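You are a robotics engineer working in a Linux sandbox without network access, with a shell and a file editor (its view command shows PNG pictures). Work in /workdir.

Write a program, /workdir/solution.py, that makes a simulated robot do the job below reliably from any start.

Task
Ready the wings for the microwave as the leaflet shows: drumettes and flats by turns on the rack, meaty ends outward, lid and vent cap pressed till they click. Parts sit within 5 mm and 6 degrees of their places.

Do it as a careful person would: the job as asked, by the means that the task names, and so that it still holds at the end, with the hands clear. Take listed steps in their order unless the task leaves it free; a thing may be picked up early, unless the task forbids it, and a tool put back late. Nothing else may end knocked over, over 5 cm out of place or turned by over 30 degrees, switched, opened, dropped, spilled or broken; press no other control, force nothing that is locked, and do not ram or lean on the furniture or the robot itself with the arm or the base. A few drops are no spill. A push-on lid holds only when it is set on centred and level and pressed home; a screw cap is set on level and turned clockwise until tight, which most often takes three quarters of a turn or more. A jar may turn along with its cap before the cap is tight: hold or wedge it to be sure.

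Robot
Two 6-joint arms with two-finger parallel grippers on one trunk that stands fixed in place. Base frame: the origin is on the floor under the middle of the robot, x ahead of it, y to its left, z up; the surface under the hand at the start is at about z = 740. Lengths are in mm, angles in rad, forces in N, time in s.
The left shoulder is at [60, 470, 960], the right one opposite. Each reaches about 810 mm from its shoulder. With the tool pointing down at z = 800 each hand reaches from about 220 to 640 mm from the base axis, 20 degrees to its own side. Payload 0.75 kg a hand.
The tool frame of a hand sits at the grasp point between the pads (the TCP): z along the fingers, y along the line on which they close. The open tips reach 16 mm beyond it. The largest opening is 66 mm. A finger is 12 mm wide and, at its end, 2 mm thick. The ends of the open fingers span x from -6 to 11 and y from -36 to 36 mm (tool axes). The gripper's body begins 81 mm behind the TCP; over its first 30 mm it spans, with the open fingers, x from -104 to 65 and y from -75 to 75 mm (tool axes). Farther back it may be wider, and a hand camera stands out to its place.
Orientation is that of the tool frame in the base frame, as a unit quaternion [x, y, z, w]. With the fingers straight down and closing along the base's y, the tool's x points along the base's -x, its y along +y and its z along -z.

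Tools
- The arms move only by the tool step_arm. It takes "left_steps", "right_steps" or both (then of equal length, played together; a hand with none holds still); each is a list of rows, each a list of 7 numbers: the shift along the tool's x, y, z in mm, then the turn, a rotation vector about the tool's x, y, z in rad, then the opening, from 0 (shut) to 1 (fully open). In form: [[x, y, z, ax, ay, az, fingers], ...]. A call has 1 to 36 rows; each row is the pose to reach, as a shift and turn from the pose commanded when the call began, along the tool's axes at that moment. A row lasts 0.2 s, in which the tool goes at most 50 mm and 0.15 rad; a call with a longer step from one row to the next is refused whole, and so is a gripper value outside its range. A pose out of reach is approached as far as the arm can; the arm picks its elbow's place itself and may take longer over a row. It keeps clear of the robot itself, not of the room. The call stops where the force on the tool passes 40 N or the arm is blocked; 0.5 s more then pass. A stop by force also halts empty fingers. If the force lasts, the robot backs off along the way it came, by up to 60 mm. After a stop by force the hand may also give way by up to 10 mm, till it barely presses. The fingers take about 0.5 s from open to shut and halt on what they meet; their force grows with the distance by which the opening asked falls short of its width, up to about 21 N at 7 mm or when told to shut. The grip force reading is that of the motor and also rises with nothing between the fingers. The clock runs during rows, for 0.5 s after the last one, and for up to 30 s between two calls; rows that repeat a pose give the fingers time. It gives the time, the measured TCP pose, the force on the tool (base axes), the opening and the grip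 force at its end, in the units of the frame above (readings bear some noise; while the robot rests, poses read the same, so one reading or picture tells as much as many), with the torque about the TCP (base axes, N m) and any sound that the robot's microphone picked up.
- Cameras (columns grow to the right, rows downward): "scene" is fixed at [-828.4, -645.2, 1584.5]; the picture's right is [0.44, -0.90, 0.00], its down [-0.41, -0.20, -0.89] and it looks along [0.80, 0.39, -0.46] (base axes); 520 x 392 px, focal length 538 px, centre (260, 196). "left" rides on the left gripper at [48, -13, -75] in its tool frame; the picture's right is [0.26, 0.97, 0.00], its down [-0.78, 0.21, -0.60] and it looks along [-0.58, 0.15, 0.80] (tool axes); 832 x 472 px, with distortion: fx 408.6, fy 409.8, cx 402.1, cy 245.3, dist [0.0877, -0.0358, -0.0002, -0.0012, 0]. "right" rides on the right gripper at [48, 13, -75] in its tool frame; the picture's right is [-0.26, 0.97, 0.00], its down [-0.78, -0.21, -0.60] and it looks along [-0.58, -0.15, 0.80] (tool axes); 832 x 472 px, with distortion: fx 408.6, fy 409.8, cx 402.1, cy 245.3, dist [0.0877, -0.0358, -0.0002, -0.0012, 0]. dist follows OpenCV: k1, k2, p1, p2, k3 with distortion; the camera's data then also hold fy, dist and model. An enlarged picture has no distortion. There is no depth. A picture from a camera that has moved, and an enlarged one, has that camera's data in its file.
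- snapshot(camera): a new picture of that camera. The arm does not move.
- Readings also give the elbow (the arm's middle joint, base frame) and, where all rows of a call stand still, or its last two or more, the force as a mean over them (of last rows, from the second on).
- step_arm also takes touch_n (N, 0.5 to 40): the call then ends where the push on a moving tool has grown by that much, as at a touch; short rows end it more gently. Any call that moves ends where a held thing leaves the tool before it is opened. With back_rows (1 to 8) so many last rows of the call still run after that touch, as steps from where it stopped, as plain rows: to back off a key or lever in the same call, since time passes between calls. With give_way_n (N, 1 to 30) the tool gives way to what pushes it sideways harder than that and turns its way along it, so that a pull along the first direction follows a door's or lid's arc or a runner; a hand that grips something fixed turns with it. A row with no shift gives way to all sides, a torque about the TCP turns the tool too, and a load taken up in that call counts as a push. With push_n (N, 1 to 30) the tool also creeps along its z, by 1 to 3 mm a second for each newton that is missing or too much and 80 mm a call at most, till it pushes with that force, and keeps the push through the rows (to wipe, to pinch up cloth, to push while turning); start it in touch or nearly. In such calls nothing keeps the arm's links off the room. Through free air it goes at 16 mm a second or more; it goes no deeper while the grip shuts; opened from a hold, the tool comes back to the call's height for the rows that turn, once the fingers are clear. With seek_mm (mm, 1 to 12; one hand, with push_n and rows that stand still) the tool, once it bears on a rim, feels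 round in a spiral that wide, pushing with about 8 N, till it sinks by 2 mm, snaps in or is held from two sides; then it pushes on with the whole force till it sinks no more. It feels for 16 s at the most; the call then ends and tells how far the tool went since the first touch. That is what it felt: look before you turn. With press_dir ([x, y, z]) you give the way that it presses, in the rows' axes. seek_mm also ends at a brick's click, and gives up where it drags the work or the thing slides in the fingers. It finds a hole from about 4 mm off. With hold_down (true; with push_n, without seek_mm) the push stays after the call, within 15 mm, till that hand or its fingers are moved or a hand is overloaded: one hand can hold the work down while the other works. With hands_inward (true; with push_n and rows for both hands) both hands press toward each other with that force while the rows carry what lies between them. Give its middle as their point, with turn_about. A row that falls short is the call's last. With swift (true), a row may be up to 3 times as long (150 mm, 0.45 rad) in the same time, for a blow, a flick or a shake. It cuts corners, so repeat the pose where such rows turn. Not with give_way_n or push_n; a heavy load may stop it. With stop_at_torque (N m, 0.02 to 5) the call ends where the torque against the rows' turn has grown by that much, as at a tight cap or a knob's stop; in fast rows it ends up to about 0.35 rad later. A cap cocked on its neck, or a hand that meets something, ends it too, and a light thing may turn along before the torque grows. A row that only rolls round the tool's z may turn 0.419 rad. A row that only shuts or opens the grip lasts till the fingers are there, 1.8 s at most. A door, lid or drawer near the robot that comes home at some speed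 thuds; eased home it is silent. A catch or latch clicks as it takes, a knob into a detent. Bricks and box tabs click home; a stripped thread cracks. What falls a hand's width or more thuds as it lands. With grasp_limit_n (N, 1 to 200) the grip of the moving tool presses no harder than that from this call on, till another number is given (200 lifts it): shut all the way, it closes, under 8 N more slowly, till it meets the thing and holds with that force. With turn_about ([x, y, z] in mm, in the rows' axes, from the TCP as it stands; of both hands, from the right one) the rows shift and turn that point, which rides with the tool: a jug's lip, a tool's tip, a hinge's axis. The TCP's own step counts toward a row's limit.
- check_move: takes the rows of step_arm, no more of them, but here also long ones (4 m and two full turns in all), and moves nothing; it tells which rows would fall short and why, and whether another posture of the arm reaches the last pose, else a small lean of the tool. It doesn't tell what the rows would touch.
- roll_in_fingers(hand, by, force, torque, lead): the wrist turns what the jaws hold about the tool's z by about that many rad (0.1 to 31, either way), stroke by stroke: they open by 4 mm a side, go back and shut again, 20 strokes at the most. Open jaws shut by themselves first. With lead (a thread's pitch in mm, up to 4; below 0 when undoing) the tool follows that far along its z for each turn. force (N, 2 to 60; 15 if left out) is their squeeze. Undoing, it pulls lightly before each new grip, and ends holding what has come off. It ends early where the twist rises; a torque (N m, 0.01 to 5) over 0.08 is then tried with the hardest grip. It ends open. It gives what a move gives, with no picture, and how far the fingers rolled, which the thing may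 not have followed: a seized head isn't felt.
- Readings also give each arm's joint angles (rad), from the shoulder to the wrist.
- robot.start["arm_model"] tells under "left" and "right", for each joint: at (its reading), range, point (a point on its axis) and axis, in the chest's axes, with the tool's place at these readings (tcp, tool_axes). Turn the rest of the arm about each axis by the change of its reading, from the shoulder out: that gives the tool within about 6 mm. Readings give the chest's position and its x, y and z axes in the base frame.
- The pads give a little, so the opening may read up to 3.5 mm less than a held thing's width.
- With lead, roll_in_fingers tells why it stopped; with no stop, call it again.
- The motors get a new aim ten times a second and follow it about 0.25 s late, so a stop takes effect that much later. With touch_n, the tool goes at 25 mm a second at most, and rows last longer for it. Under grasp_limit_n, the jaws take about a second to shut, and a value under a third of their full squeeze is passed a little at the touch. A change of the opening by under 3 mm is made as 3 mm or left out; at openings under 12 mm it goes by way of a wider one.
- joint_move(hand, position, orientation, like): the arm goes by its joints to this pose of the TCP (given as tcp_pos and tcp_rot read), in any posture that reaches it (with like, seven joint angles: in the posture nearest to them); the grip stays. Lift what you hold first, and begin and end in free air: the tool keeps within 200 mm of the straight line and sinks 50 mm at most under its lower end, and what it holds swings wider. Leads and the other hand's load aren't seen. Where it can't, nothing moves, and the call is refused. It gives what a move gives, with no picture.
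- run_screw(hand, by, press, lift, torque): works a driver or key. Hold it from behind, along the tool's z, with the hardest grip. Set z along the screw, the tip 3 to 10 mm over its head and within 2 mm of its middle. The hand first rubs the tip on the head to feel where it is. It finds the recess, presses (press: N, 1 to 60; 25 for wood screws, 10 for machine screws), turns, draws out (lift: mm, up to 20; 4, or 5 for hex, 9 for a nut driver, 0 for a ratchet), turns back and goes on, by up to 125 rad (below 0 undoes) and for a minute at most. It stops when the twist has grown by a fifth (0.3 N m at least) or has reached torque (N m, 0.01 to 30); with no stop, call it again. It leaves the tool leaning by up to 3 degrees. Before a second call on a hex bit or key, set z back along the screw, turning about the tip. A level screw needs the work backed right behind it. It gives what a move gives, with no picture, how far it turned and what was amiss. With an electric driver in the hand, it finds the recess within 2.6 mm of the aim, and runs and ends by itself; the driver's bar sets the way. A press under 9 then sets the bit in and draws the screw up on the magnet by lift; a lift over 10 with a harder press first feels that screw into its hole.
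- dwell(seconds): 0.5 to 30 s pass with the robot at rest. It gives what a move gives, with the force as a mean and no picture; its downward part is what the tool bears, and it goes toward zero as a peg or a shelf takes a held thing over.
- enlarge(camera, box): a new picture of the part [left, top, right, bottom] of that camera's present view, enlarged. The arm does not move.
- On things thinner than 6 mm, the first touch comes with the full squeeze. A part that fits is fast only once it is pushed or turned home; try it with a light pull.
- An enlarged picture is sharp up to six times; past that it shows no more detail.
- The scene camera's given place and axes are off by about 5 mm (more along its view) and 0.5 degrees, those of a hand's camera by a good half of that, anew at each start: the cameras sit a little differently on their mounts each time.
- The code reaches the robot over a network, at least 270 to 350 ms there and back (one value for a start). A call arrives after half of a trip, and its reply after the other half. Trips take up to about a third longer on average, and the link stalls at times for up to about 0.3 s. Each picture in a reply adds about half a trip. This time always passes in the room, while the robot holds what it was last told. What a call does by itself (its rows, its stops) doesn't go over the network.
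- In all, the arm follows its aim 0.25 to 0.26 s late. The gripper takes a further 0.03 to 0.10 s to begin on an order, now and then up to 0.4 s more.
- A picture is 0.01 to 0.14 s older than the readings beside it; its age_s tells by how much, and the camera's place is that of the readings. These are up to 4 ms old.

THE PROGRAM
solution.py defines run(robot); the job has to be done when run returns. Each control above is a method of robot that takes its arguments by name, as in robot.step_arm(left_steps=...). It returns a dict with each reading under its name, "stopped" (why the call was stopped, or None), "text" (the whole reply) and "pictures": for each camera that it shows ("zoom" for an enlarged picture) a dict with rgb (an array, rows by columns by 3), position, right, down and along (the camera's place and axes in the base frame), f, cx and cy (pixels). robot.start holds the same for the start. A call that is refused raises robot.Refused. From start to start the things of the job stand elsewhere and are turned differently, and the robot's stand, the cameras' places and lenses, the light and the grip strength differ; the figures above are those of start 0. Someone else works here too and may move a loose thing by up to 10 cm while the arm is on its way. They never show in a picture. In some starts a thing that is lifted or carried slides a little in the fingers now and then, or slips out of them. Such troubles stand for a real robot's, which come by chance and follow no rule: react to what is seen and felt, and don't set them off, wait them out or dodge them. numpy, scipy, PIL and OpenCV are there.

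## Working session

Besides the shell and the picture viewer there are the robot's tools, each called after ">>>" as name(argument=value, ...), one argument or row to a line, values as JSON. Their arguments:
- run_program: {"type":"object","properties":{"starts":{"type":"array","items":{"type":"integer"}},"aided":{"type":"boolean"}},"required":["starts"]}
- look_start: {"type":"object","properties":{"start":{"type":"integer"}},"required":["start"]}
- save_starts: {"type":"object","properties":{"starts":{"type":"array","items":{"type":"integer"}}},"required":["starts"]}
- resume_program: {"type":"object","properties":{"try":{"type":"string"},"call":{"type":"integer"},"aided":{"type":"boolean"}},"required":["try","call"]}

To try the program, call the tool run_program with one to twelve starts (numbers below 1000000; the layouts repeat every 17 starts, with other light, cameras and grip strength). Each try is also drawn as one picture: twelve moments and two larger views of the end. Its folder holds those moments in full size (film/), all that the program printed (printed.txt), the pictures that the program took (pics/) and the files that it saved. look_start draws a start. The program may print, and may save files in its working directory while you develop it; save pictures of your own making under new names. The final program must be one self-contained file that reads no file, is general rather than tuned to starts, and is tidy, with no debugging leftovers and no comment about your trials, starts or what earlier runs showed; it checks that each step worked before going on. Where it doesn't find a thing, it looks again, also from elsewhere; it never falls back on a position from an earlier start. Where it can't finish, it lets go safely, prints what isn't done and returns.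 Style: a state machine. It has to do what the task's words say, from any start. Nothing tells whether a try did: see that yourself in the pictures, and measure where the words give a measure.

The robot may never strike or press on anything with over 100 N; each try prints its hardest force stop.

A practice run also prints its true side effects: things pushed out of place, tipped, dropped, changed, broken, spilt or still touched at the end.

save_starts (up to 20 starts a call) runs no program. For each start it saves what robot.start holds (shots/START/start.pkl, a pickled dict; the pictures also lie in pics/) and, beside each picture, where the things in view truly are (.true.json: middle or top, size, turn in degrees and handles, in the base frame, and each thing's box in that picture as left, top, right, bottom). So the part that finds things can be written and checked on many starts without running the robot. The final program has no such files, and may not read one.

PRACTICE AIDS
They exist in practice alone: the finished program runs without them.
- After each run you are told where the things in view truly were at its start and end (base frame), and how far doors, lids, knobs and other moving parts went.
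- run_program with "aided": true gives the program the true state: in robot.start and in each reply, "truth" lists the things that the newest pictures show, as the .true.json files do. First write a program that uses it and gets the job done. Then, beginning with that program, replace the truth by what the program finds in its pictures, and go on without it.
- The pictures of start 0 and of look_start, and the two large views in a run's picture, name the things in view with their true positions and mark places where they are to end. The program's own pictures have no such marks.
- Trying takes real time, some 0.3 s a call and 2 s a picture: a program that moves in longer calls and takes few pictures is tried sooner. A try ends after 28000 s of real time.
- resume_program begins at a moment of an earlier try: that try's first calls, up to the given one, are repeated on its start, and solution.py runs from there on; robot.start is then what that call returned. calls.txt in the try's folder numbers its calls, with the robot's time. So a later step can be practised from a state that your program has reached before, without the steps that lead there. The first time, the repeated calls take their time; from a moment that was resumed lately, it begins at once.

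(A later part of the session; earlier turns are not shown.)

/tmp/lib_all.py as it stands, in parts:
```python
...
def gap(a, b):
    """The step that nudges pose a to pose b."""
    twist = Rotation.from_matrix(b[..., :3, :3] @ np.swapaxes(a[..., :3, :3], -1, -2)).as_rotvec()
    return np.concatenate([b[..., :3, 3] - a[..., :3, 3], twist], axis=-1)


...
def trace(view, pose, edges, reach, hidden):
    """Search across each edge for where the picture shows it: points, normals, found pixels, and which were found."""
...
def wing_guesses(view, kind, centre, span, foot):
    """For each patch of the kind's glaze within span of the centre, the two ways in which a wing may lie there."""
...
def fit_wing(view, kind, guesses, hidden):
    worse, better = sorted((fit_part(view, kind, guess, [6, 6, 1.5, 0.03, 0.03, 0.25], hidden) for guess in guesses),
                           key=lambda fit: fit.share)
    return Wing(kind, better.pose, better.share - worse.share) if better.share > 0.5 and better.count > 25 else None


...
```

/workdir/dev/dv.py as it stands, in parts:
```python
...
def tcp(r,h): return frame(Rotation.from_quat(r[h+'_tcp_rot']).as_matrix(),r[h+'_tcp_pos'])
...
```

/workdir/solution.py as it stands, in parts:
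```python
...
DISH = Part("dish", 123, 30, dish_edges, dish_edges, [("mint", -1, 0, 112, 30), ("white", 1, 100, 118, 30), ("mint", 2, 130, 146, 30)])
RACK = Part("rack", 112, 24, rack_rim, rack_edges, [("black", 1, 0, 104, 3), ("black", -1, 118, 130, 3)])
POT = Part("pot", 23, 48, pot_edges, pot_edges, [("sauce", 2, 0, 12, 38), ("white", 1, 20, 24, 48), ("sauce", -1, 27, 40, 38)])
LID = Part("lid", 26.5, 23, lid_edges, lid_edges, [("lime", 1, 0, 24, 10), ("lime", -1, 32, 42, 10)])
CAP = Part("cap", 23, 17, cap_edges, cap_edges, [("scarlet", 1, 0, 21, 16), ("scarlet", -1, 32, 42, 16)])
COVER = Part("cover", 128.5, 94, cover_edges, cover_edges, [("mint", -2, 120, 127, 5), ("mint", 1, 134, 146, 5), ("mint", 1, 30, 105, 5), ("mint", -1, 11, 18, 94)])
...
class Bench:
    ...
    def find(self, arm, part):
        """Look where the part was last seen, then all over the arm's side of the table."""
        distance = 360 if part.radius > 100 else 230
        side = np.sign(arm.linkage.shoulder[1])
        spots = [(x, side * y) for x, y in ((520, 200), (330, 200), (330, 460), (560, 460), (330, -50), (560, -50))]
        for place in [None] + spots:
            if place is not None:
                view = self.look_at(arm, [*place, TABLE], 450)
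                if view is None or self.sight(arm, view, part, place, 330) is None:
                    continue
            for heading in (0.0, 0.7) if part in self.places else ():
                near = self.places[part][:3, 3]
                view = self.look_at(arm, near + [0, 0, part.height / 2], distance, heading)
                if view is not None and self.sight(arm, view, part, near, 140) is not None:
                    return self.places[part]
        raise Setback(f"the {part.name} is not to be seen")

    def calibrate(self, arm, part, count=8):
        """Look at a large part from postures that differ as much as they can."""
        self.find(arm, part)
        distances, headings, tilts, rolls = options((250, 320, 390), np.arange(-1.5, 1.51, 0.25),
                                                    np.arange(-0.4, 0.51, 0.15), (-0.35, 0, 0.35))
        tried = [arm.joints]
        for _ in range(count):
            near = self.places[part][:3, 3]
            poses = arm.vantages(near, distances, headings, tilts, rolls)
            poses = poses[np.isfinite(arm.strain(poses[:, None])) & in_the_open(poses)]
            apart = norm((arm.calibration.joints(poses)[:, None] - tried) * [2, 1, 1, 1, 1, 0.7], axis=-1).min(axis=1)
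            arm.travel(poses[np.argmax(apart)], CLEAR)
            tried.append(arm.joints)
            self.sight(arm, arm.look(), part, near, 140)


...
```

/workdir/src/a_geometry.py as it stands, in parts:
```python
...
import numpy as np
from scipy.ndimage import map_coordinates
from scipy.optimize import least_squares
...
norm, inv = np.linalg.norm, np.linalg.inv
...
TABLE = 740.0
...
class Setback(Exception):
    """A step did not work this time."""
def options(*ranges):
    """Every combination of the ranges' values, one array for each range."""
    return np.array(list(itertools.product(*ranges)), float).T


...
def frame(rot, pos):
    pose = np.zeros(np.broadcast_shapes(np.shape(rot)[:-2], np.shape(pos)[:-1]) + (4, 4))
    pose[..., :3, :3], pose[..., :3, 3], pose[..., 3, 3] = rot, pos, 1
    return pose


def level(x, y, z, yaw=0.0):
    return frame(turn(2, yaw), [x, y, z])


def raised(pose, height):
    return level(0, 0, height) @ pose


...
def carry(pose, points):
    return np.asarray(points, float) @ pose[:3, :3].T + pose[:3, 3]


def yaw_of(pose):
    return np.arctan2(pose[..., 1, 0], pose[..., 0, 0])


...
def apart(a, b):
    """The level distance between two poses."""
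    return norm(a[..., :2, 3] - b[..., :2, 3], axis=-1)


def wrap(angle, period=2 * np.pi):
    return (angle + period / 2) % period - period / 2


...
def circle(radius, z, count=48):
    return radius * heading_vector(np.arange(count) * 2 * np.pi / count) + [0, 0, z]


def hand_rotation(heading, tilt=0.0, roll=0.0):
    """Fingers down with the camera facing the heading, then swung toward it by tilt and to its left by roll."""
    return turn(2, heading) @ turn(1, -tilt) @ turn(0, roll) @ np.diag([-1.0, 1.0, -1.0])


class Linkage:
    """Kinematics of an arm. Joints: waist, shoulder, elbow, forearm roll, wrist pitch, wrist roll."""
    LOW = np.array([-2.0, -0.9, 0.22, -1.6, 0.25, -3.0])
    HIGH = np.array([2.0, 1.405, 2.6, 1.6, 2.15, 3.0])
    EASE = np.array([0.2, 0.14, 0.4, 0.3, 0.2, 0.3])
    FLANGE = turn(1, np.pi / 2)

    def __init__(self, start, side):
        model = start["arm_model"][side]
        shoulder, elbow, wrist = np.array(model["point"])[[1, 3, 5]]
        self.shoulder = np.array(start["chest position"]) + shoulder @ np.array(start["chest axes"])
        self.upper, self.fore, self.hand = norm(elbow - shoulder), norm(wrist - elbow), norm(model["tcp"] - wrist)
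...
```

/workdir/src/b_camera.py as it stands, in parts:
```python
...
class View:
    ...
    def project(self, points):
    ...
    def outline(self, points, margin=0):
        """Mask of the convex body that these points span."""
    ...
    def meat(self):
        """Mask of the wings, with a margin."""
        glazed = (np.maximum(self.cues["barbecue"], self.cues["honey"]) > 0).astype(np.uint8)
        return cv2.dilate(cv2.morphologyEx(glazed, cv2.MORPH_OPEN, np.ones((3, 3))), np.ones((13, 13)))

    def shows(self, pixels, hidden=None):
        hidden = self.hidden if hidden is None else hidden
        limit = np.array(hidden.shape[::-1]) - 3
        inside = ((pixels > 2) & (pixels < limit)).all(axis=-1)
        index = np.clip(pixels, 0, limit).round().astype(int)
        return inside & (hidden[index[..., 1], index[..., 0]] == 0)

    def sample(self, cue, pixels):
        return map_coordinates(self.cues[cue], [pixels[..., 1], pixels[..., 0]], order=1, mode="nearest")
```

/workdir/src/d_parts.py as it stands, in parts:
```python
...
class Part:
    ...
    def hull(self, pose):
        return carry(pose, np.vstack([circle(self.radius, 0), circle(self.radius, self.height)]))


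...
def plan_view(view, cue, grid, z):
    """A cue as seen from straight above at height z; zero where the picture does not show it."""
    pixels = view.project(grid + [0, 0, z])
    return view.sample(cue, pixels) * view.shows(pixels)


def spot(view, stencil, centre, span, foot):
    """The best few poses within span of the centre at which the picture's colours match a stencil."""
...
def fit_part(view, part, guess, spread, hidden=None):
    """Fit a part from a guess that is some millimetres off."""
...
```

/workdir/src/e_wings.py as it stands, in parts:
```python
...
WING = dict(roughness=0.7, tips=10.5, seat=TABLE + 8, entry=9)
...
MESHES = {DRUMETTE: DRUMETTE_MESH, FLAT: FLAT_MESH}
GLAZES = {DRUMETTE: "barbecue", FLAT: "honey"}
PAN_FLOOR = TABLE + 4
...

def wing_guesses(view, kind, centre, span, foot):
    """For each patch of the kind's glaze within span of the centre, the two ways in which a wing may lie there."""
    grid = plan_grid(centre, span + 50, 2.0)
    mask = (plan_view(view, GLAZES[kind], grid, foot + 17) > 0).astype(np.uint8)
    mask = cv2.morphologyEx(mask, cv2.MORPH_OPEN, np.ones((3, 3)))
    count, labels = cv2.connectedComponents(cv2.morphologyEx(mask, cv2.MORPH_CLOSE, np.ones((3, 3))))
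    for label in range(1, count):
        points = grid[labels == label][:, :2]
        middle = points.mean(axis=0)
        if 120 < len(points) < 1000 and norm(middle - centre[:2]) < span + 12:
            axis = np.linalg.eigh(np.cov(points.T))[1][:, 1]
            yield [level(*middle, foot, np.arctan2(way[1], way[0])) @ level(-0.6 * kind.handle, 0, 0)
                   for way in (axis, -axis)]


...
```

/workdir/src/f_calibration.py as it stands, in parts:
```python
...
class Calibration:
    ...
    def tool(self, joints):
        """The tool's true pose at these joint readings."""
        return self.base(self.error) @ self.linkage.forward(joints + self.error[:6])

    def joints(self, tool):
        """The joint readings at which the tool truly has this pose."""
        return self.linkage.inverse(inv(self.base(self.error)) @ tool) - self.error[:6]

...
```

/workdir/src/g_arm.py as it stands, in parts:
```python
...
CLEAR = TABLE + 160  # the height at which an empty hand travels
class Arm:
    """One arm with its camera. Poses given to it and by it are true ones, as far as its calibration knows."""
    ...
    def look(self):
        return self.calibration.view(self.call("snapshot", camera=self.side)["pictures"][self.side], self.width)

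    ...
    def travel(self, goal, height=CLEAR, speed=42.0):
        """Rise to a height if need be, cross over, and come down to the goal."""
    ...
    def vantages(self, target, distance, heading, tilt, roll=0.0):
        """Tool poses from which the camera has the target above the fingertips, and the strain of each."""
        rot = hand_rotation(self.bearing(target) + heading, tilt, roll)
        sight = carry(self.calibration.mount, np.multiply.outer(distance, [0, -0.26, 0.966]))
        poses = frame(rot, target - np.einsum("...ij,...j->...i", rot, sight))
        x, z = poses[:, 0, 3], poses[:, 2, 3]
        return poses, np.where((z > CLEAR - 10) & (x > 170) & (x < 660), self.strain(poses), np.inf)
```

```bash
cd /workdir; cat > /tmp/t.py <<'E'
exec(open('/workdir/dev/dv.py').read())
for f in glob.glob('/workdir/runs/*/log.pkl'):
    L=pickle.load(open(f,'rb')); L=L[0] if isinstance(L,tuple) else L
    last=L[0][2]
    for n,k,r in L:
        if 'out of reach' in r.get('text',''):
            h='left' if 'left_steps' in k else 'right'
            rows=np.array(k[h+'_steps']); want=tcp(last,h)@frame(Rotation.from_rotvec(rows[-1,3:6]).as_matrix(),rows[-1,:3])
            print(f[14:26],len(rows),[x for x in r['text'].split('\n') if 'reach' in x or 'measured' in x][0][45:],'\n   miss',gap(want,tcp(r,h)),'from',tcp(last,h)[:3,3],'at',tcp(r,h)[:3,3],'q',np.array(r[h+'_joint angles']))
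        if 'left_tcp_pos' in r: last=r
E
python3 /tmp/t.py
```

```text
008_start16/ 8 the arm can: row 6 (row 6: the arm can't take that pose from this posture; short by 18.0 mm and 0.052 rad) 
   miss [22.78 -4.97  3.65  0.02  0.02  0.01] from [512.6 285.  841.2] at [329.4 333.8 856.3] q [ 0.52 -0.14  0.    2.67 -1.39  0.07  1.64]
004_start0/l 5  the arm can: row 3 (row 3: the arm is stretched; short by 5.0 mm and 0.035 rad) 
   miss [  1.06   1.78 -45.67   0.01  -0.25  -0.  ] from [ 554.2 -118.   899.4] at [ 557.7 -116.3  953.7] q [ 0.66  0.98  0.    0.34 -0.13  1.63  0.64]
004_start0/l 2 the arm can: row 2 (row 2: the arm is stretched; short by 9.0 mm and 0.017 rad) 
   miss [-2.3  -1.12  0.36  0.   -0.03 -0.  ] from [525.  301.5 899.8] at [592.7 300.8 899.6] q [0.29 1.07 0.   0.34 0.05 1.87 0.3 ]
016_start9/l 17 the arm can: row 10 (row 10: the arm would meet the robot's body; short by 1.0 mm and 0.087 rad) 
   miss [-10.06  11.6   -5.1   -0.36   0.38  -0.43] from [213.6 426.7 863. ] at [174.2 420.7 852.1] q [ 0.36 -0.3   0.    2.69  0.04  1.    0.19]
016_start9/l 17 the arm can: row 5 (row 5: the arm would meet the robot's body; short by 7.0 mm and 0.087 rad) 
   miss [  7.5   41.07 -33.12   0.28   0.21  -0.44] from [174.2 420.7 852.1] at [183.7 403.1 864.2] q [ 0.48 -0.47  0.    2.73  0.02  0.93  0.56]
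005_start16/ 7  the arm can: row 7 (row 7: the arm would meet the robot's body; short by 23.0 mm and 0.105 rad) 
   miss [25.09  1.59 20.74  0.02  0.08 -0.01] from [ 257.  -277.3  945.6] at [ 148.4 -267.3  857.4] q [ 1.47 -0.21  0.    2.61 -0.52  0.75  1.86]
005_start16/ 7  the arm can: row 7 (row 7: the arm would meet the robot's body; short by 18.0 mm and 0.087 rad) 
   miss [21.69  8.16 26.48  0.03  0.06 -0.01] from [293.4 -70.4 929.9] at [179.9 -59.5 852.1] q [ 1.45  0.4   0.    1.79 -0.42  0.96  1.68]
```

```bash
cd /workdir; sed -i 's/(x > 170) \& (x < 660)/(x > 200) \& (x < 660)/' src/g_arm.py; sed -i 's/HIGH = np.array(\[2.0, 1.405, 2.6,/HIGH = np.array([2.0, 1.405, 2.5,/' src/a_geometry.py
cat > src/h_bench.py <<'E'


# ---------------------------------------------------------------- looking for things

class Bench:
    """What is known of the things on the table, and how the arms look at them."""
    SEARCH = ((520, 220), (330, 220), (330, 470), (560, 470), (330, -30), (560, -30))

    def __init__(self, robot):
        self.arms = self.left, self.right = Arm(robot, "left"), Arm(robot, "right")
        self.places = {}  # the last known pose of each part
        self.platter = [DISH]  # the parts that are together
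        self.astray = set()  # parts that may lie tilted, or on top of something
        self.stays, self.new_stay = {}, itertools.count()

    def other(self, arm):
        return self.right if arm is self.left else self.left

    def nearest_arms(self, pose):
        return sorted(self.arms, key=lambda arm: norm(arm.linkage.shoulder - pose[:3, 3]))

    def park(self, arm):
        shoulder = arm.linkage.shoulder
        goal = frame(hand_rotation(0.0), shoulder + [280, 0, 30])
        if norm(gap(arm.tool, goal)[:3]) > 40:
            arm.travel(goal)

    def use(self, arm):
        self.park(self.other(arm))
        return arm

    def views(self, arm, target, distance, count=3, tilt=-0.15):
        """Views of a place, the first from as near the wished pose as can be reached, the others from elsewhere."""
        distances, headings, tilts = options(distance * np.array([1, 1.15, 1.3, 1.5, 1.8]),
                                             np.arange(-2.7, 2.71, 0.3), np.arange(-0.5, 0.71, 0.1))
        poses, cost = arm.vantages(np.array(target, float), distances, headings, tilts)
        cost += 3 * (distances / distance - 1) + 0.2 * headings ** 2 + 3 * (tilts - tilt) ** 2
        for _ in range(count):
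            best = np.argmin(cost)
            if np.isfinite(cost[best]):
                self.use(arm).travel(poses[best])
                yield arm.look()
                cost[abs(headings - headings[best]) < 0.7] = np.inf

    def sweep(self, arm):
        """Views all over an arm's side of the table, each with its middle."""
        for x, y in self.SEARCH:
            middle = np.array([x, y * np.sign(arm.linkage.shoulder[1]), TABLE])
            for view in self.views(arm, middle, 450, 1):
                yield view, middle

    def screen(self, view, part, pose):
        """Mask of what hides a part that stands at this pose."""
        hidden, axis = view.hidden | view.meat(), level(*pose[:2, 3], 0)
        if part is RACK and part in self.platter:
            hidden |= 1 - view.outline(carry(axis, circle(117, TABLE + DISH.height)))
        for top in (POT, LID, CAP):
            if part in self.platter and top in self.platter and top.seat > part.seat:
                hidden |= view.outline(top.hull(raised(axis, top.seat)), 5)
        return hidden

    def sight(self, arm, view, part, near, span):
        """The part's pose, if the view shows it within span of a place. The calibration learns from it."""
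        seated, astray = part in self.platter, part in self.astray
        foot = part.seat if seated else TABLE
        doubt = 8 if len(arm.calibration.sightings) < 4 else 1
        spread = [6, 6, 12, 0.2, 0.2, 0.05] if astray else [5 + doubt] * 2 + [1.5 * doubt] + [0.008 * doubt] * 2 + [0.05]
        known = [self.places[part]] if part in self.places else []
        stencil = part.seated_stencil if seated and part.seated_stencil else part.stencil
        for guess in itertools.chain(known, spot(view, stencil, near, span, known[0][2, 3] if astray else foot)):
            fit = fit_part(view, part, guess, spread, self.screen(view, part, guess))
            if fit.share > 0.55 and fit.count > 15 and np.trace(fit.covariance[:2, :2]) < 4 * spread[2] ** 2:
                pose = fit.pose if astray else self.learn(arm, view, part, fit, foot, 4 + 4 * doubt)
                turned = wrap(yaw_of(pose) - yaw_of(known[0]), np.pi / 4) + yaw_of(known[0]) if known else yaw_of(pose)
                self.places[part] = pose @ level(0, 0, 0, turned - yaw_of(pose))
                return self.places[part]
        return None

    def learn(self, arm, view, part, fit, foot, unmoved):
        """Calibrate on a part that stands level at a known height; gives its pose."""
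        stay, before = self.stays.get((arm, part), (None, None))
        if stay is None or apart(fit.pose, before) > unmoved:
            stay = next(self.new_stay)
        pose = arm.calibration.learn(view, fit, stay, foot)
        ray = view.eye - pose[:3, 3] - [0, 0, part.height / 2]
        pose = level(*pose[:3, 3] + ray * (foot - pose[2, 3]) / ray[2], yaw_of(pose))
        self.stays[arm, part] = stay, pose
        return pose

    def touched(self):
        """Earlier sightings no longer tell exactly where things stand."""
        self.stays.clear()

    def sight_platter(self, arm, view, span=130):
        """Note where the view shows the platter; gives the parts of it that were seen."""
        before = dict(self.places)
        showing = (COVER, LID) if COVER in self.platter else (RACK, DISH, LID)
        seen = []
        for part in showing:
            near = self.places[seen[0]] if seen else before[part if part in self.platter else DISH]
            if part in self.platter and self.sight(arm, view, part, near[:3, 3], 15 if seen else span) is not None:
                seen.append(part)
                if len(seen) == 1:
                    moved = level(*(self.places[part] - before[part])[:2, 3], 0)
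                    self.places.update({other: moved @ before[other] for other in self.platter if other is not part})
        return seen

    def spy(self, arm, view, part, near, span):
        """Whether the view shows a part, be it loose or on the platter."""
        if part in self.platter and part in self.places:
            return part in self.sight_platter(arm, view, span)
        return self.sight(arm, view, part, near, span) is not None

    def find(self, part, arm=None):
        """Look at a part closely where it was last seen, else search the table; gives the view that shows it."""
        def close_look():
            near = self.places[part][:3, 3]
            looker = arm or self.nearest_arms(self.places[part])[0]
            views = self.views(looker, near + [0, 0, part.height / 2], 330 if part.radius > 100 else 230, 2)
            return next((view for view in views if self.spy(looker, view, part, near, 140)), None)

        found = close_look() if part in self.places else None
        for seeker in [arm, self.other(arm)] if arm else self.arms[::-1]:
            for view, middle in self.sweep(seeker) if found is None else ():
                if self.spy(seeker, view, part, middle, 330) and (found := close_look()):
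                    break
        if found is None:
            raise Setback(f"the {part.name} is not to be seen")
        return found

    def calibrate(self, arm, part, count=8):
        """Look at a large part from postures that differ as much as they can."""
        self.find(part, arm)
        choices = options((250, 320, 390), np.arange(-1.5, 1.51, 0.25), np.arange(-0.4, 0.51, 0.15), (-0.35, 0, 0.35))
        tried = [arm.joints]
        while len(arm.calibration.sightings) <= count:
            if len(tried) > 2 * count:
                raise Setback(f"the {part.name} is too hard to see")
            near = self.places[part][:3, 3]
            poses, strain = arm.vantages(near, *choices)
            poses = poses[strain < 1.2]
            novelty = norm((arm.calibration.joints(poses)[:, None] - tried) * [2, 1, 1, 1, 1, 0.7], axis=-1).min(axis=1)
            arm.travel(poses[np.argmax(novelty)])
            tried.append(arm.joints)
            self.sight(arm, arm.look(), part, near, 140)

    def wings_in(self, view, centre, span, expected=()):
        """The wings that a view shows within span of a place; expected: poses at which some may lie."""
        wings = []
        for kind in MESHES:
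            likely = ([pose, pose @ level(0, 0, 0, np.pi)] for pose in expected if glaze_at(view, kind, pose) > 0.4)
            for guesses in itertools.chain(likely, wing_guesses(view, kind, centre, span, PAN_FLOOR)):
                if all(apart(guesses[0], wing.pose) > 22 for wing in wings):
                    guesses = [raised(pose, self.floor_under(view, pose) - pose[2, 3]) for pose in guesses]
                    wings += filter(None, [fit_wing(view, kind, guesses, self.screen(view, kind, guesses[0]))])
        return wings

    def floor_under(self, view, pose):
        """The height of what a wing lies on: the rack, the table or the pan."""
        if apart(pose, self.places[DISH]) < DISH.radius:
            return WING["seat"]
        around = view.project(carry(level(*pose[:2, 3], TABLE), circle(48, 0)))
        return TABLE if (view.sample("mint", around) > 0).mean() > 0.6 else PAN_FLOOR
E
```

```text
(no output)
```

```bash
cd /workdir; cat > src/h_bench.py <<'E'


# ---------------------------------------------------------------- looking for things

class Bench:
    """What is known of the things on the table, and how the arms look at them."""
    SEARCH = ((520, 220), (330, 220), (330, 470), (560, 470), (330, -30), (560, -30))

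    def __init__(self, robot):
        self.arms = self.left, self.right = Arm(robot, "left"), Arm(robot, "right")
        self.places = {}  # the last known pose of each part
        self.platter = [DISH]  # the parts that are together
        self.astray = set()  # parts that may lie tilted, or on top of something
        self.stays, self.new_stay = {}, itertools.count()

    def other(self, arm):
        return self.right if arm is self.left else self.left

    def nearest_arm(self, pose):
        return min(self.arms, key=lambda arm: norm(arm.linkage.shoulder - pose[:3, 3]))

    def park(self, arm):
        goal = frame(hand_rotation(0.0), arm.linkage.shoulder + [280, 0, 30])
        if apart(arm.tool, goal) > 40 or arm.tool[2, 3] < CLEAR:
            arm.travel(goal)

    def use(self, arm):
        self.park(self.other(arm))
        return arm

    def views(self, arm, target, distance, count=3, tilt=-0.15):
        """Views of a place, the first from as near the wished pose as can be reached, the others from elsewhere."""
        distances, headings, tilts = options(distance * np.array([1, 1.15, 1.3, 1.5, 1.8]),
                                             np.arange(-2.7, 2.71, 0.3), np.arange(-0.5, 0.71, 0.1))
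        poses, cost = arm.vantages(np.array(target, float), distances, headings, tilts)
        cost += 3 * (distances / distance - 1) + 0.2 * headings ** 2 + 3 * (tilts - tilt) ** 2
        for _ in range(count):
            best = np.argmin(cost)
            if np.isfinite(cost[best]):
                self.use(arm).travel(poses[best])
                yield arm.look()
                cost[abs(headings - headings[best]) < 0.7] = np.inf

    def sweep(self, arm):
        """Views all over an arm's side of the table, each with its middle."""
        for x, y in self.SEARCH:
            middle = np.array([x, y * np.sign(arm.linkage.shoulder[1]), TABLE])
            for view in self.views(arm, middle, 450, 1):
                yield view, middle

    def screen(self, view, part, pose):
        """Mask of what hides a part that stands at this pose."""
        if part in MESHES:
            hidden, axis = view.hidden.copy(), level(*self.places[RACK][:2, 3], 0)
        else:
            hidden, axis = view.hidden | view.meat(), level(*pose[:2, 3], 0)
        if part is RACK and part in self.platter:
            hidden |= 1 - view.outline(carry(axis, circle(117, TABLE + DISH.height)))
        for top in (POT, LID, CAP) if part in self.platter or part in MESHES else ():
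            if top in self.platter and top.seat > part.seat:
                hidden |= view.outline(top.hull(raised(axis, top.seat)), 5)
        return hidden

    def sight(self, arm, view, part, near, span):
        """The part's pose, if the view shows it within span of a place."""
        seated, known = part in self.platter, self.places.get(part)
        foot = part.seat if seated else TABLE
        doubt = 8 if len(arm.calibration.sightings) < 4 else 1
        spread = [5 + doubt, 5 + doubt, 1.5 * doubt, 0.008 * doubt, 0.008 * doubt, 0.05]
        if part in self.astray:
            foot, spread = known[2, 3], [8, 8, 12, 0.2, 0.2, 0.05]
        stencil = part.seated_stencil if seated and part.seated_stencil else part.stencil
        for guess in itertools.chain([] if known is None else [known], spot(view, stencil, near, span, foot)):
            fit = fit_part(view, part, guess, spread, self.screen(view, part, guess))
            if fit.share > 0.55 and fit.count > 15 and np.trace(fit.covariance[:2, :2]) < (1.5 * spread[2]) ** 2:
                pose = fit.pose
                if part not in self.astray:
                    if part in (DISH, RACK) or not seated:
                        pose = self.learn(arm, view, part, fit, foot, 4 + 4 * doubt)
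                    ray = view.eye - pose[:3, 3] - [0, 0, part.height / 2]
                    pose = level(*pose[:3, 3] + ray * (foot - pose[2, 3]) / ray[2], yaw_of(pose))
                eighths = 0 if known is None else round((yaw_of(known) - yaw_of(pose)) / (np.pi / 4))
                self.places[part] = pose @ level(0, 0, 0, eighths * np.pi / 4)
                return self.places[part]
        return None

    def learn(self, arm, view, part, fit, foot, unmoved):
        """Calibrate on a part that stands level at a known height; gives its corrected pose."""
        stay, before = self.stays.get((arm, part), (None, None))
        if stay is None or apart(fit.pose, before) > unmoved:
            stay = next(self.new_stay)
        self.stays[arm, part] = stay, arm.calibration.learn(view, fit, stay, foot)
        return self.stays[arm, part][1]

    def sight_platter(self, arm, view, span=130, guides=(COVER, RACK, DISH)):
        """Note where the platter stands, by the first of the guides that the view shows."""
        before = dict(self.places)
        for part in guides:
            if part in self.platter and self.sight(arm, view, part, before[part][:3, 3], span) is not None:
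                moved = level(*(self.places[part] - before[part])[:2, 3], 0)
                self.places.update({other: moved @ before[other] for other in self.platter if other is not part})
                return True
        return False

    def spy(self, arm, view, part, near, span):
        """Whether the view shows a loose part, or the platter that holds it."""
        if part in self.platter and part in self.places:
            return self.sight_platter(arm, view, span)
        return self.sight(arm, view, part, near, span) is not None

    def leads(self, part, arms):
        """Places worth a close look: where the part was last seen, then where a search shows it."""
        if part in self.places:
            yield self.places[part]
        for arm in arms:
            for view, middle in self.sweep(arm):
                if self.spy(arm, view, part, middle, 330):
                    yield self.places[part]

    def find(self, part, arm=None):
        """Find a part and look at it closely; gives the view that shows it."""
        for place in self.leads(part, (arm, self.other(arm)) if arm else (self.right, self.left)):
            looker = arm or self.nearest_arm(place)
            for view in self.views(looker, place[:3, 3] + [0, 0, part.height / 2], 200 + part.radius, 2):
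                if self.spy(looker, view, part, place[:3, 3], 140):
                    return view
        raise Setback(f"the {part.name} is not to be seen")

    def calibrate(self, arm, part, count=8):
        """Look at a large part from postures that differ as much as they can."""
        self.find(part, arm)
        choices = options((250, 320, 390), np.arange(-1.5, 1.51, 0.25), np.arange(-0.4, 0.51, 0.15), (-0.35, 0, 0.35))
        tried = [arm.joints]
        while len(arm.calibration.sightings) <= count:
            if len(tried) > 2 * count:
                raise Setback(f"the {part.name} is too hard to see")
            near = self.places[part][:3, 3]
            poses, strain = arm.vantages(near, *choices)
            poses = poses[strain < 1.2]
            novelty = norm((arm.calibration.joints(poses)[:, None] - tried) * [2, 1, 1, 1, 1, 0.7], axis=-1)
            arm.travel(poses[np.argmax(novelty.min(axis=1))])
            tried.append(arm.joints)
            self.sight(arm, arm.look(), part, near, 140)

    def wings_in(self, view, centre, span, expected=()):
        """The wings that a view shows within span of a place; expected: poses at which some may lie."""
        likely = [(kind, [pose, pose @ level(0, 0, 0, np.pi)])
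                  for pose in expected for kind in MESHES if glaze_at(view, kind, pose) > 0.45]
        others = [(kind, guesses) for kind in MESHES for guesses in wing_guesses(view, kind, centre, span, PAN_FLOOR)]
        wings = []
        for kind, guesses in likely + others:
            if all(apart(guesses[0], wing.pose) > 22 for wing in wings):
                guesses = [raised(pose, self.floor_under(view, pose) - pose[2, 3]) for pose in guesses]
                wings += filter(None, [fit_wing(view, kind, guesses, self.screen(view, kind, guesses[0]))])
        return wings

    def floor_under(self, view, pose):
        """The height of what a wing lies on: the rack, the table or the pan."""
        if apart(pose, self.places[DISH]) < DISH.radius:
            return WING["seat"]
        around = view.project(carry(level(*pose[:2, 3], TABLE), circle(48, 0)))
        return TABLE if (view.sample("mint", around) > 0).mean() > 0.6 else PAN_FLOOR

    def clearance(self, views, grid):
        """For each point of a plan grid, how far the nearest thing other than the platter or the table's edge is."""
        bare = np.zeros(grid.shape[:2], bool)
        for view in views:
            pixels = view.project(grid + [0, 0, TABLE])
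            behind_dish = view.shows(pixels, 1 - view.outline(DISH.hull(self.places[DISH]), 6))
            bare |= behind_dish | (plan_view(view, "mint", grid, TABLE) > -0.5) & view.shows(pixels)
        bare = cv2.morphologyEx(bare.astype(np.uint8), cv2.MORPH_CLOSE, np.ones((3, 3)))
        for part, pose in self.places.items():
            if part not in self.platter:
                bare[norm(grid[..., :2] - pose[:2, 3], axis=-1) < part.radius + 8] = 0
        return distance_transform_edt(np.pad(bare, 1))[1:-1, 1:-1] * norm(grid[0, 1] - grid[0, 0])
E
python3 - <<'E'
p='/workdir/src/e_wings.py'; s=open(p).read()
s=s.replace('''def wing_guesses(view''','''def glaze_at(view, kind, pose):
    """How much of the back of a wing at this pose has the kind's glaze."""
    pixels = view.project(carry(pose, options(range(-26, 11, 4), (-4, 0, 4), [20]).T))
    return ((view.sample(GLAZES[kind], pixels) > 0) & view.shows(pixels)).mean()


def wing_guesses(view''')
open(p,'w').write(s)
p='/workdir/src/a_geometry.py'; s=open(p).read()
s=s.replace("from scipy.ndimage import map_coordinates","from scipy.ndimage import distance_transform_edt, map_coordinates")
open(p,'w').write(s)
E
```

```text
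(no output)
```

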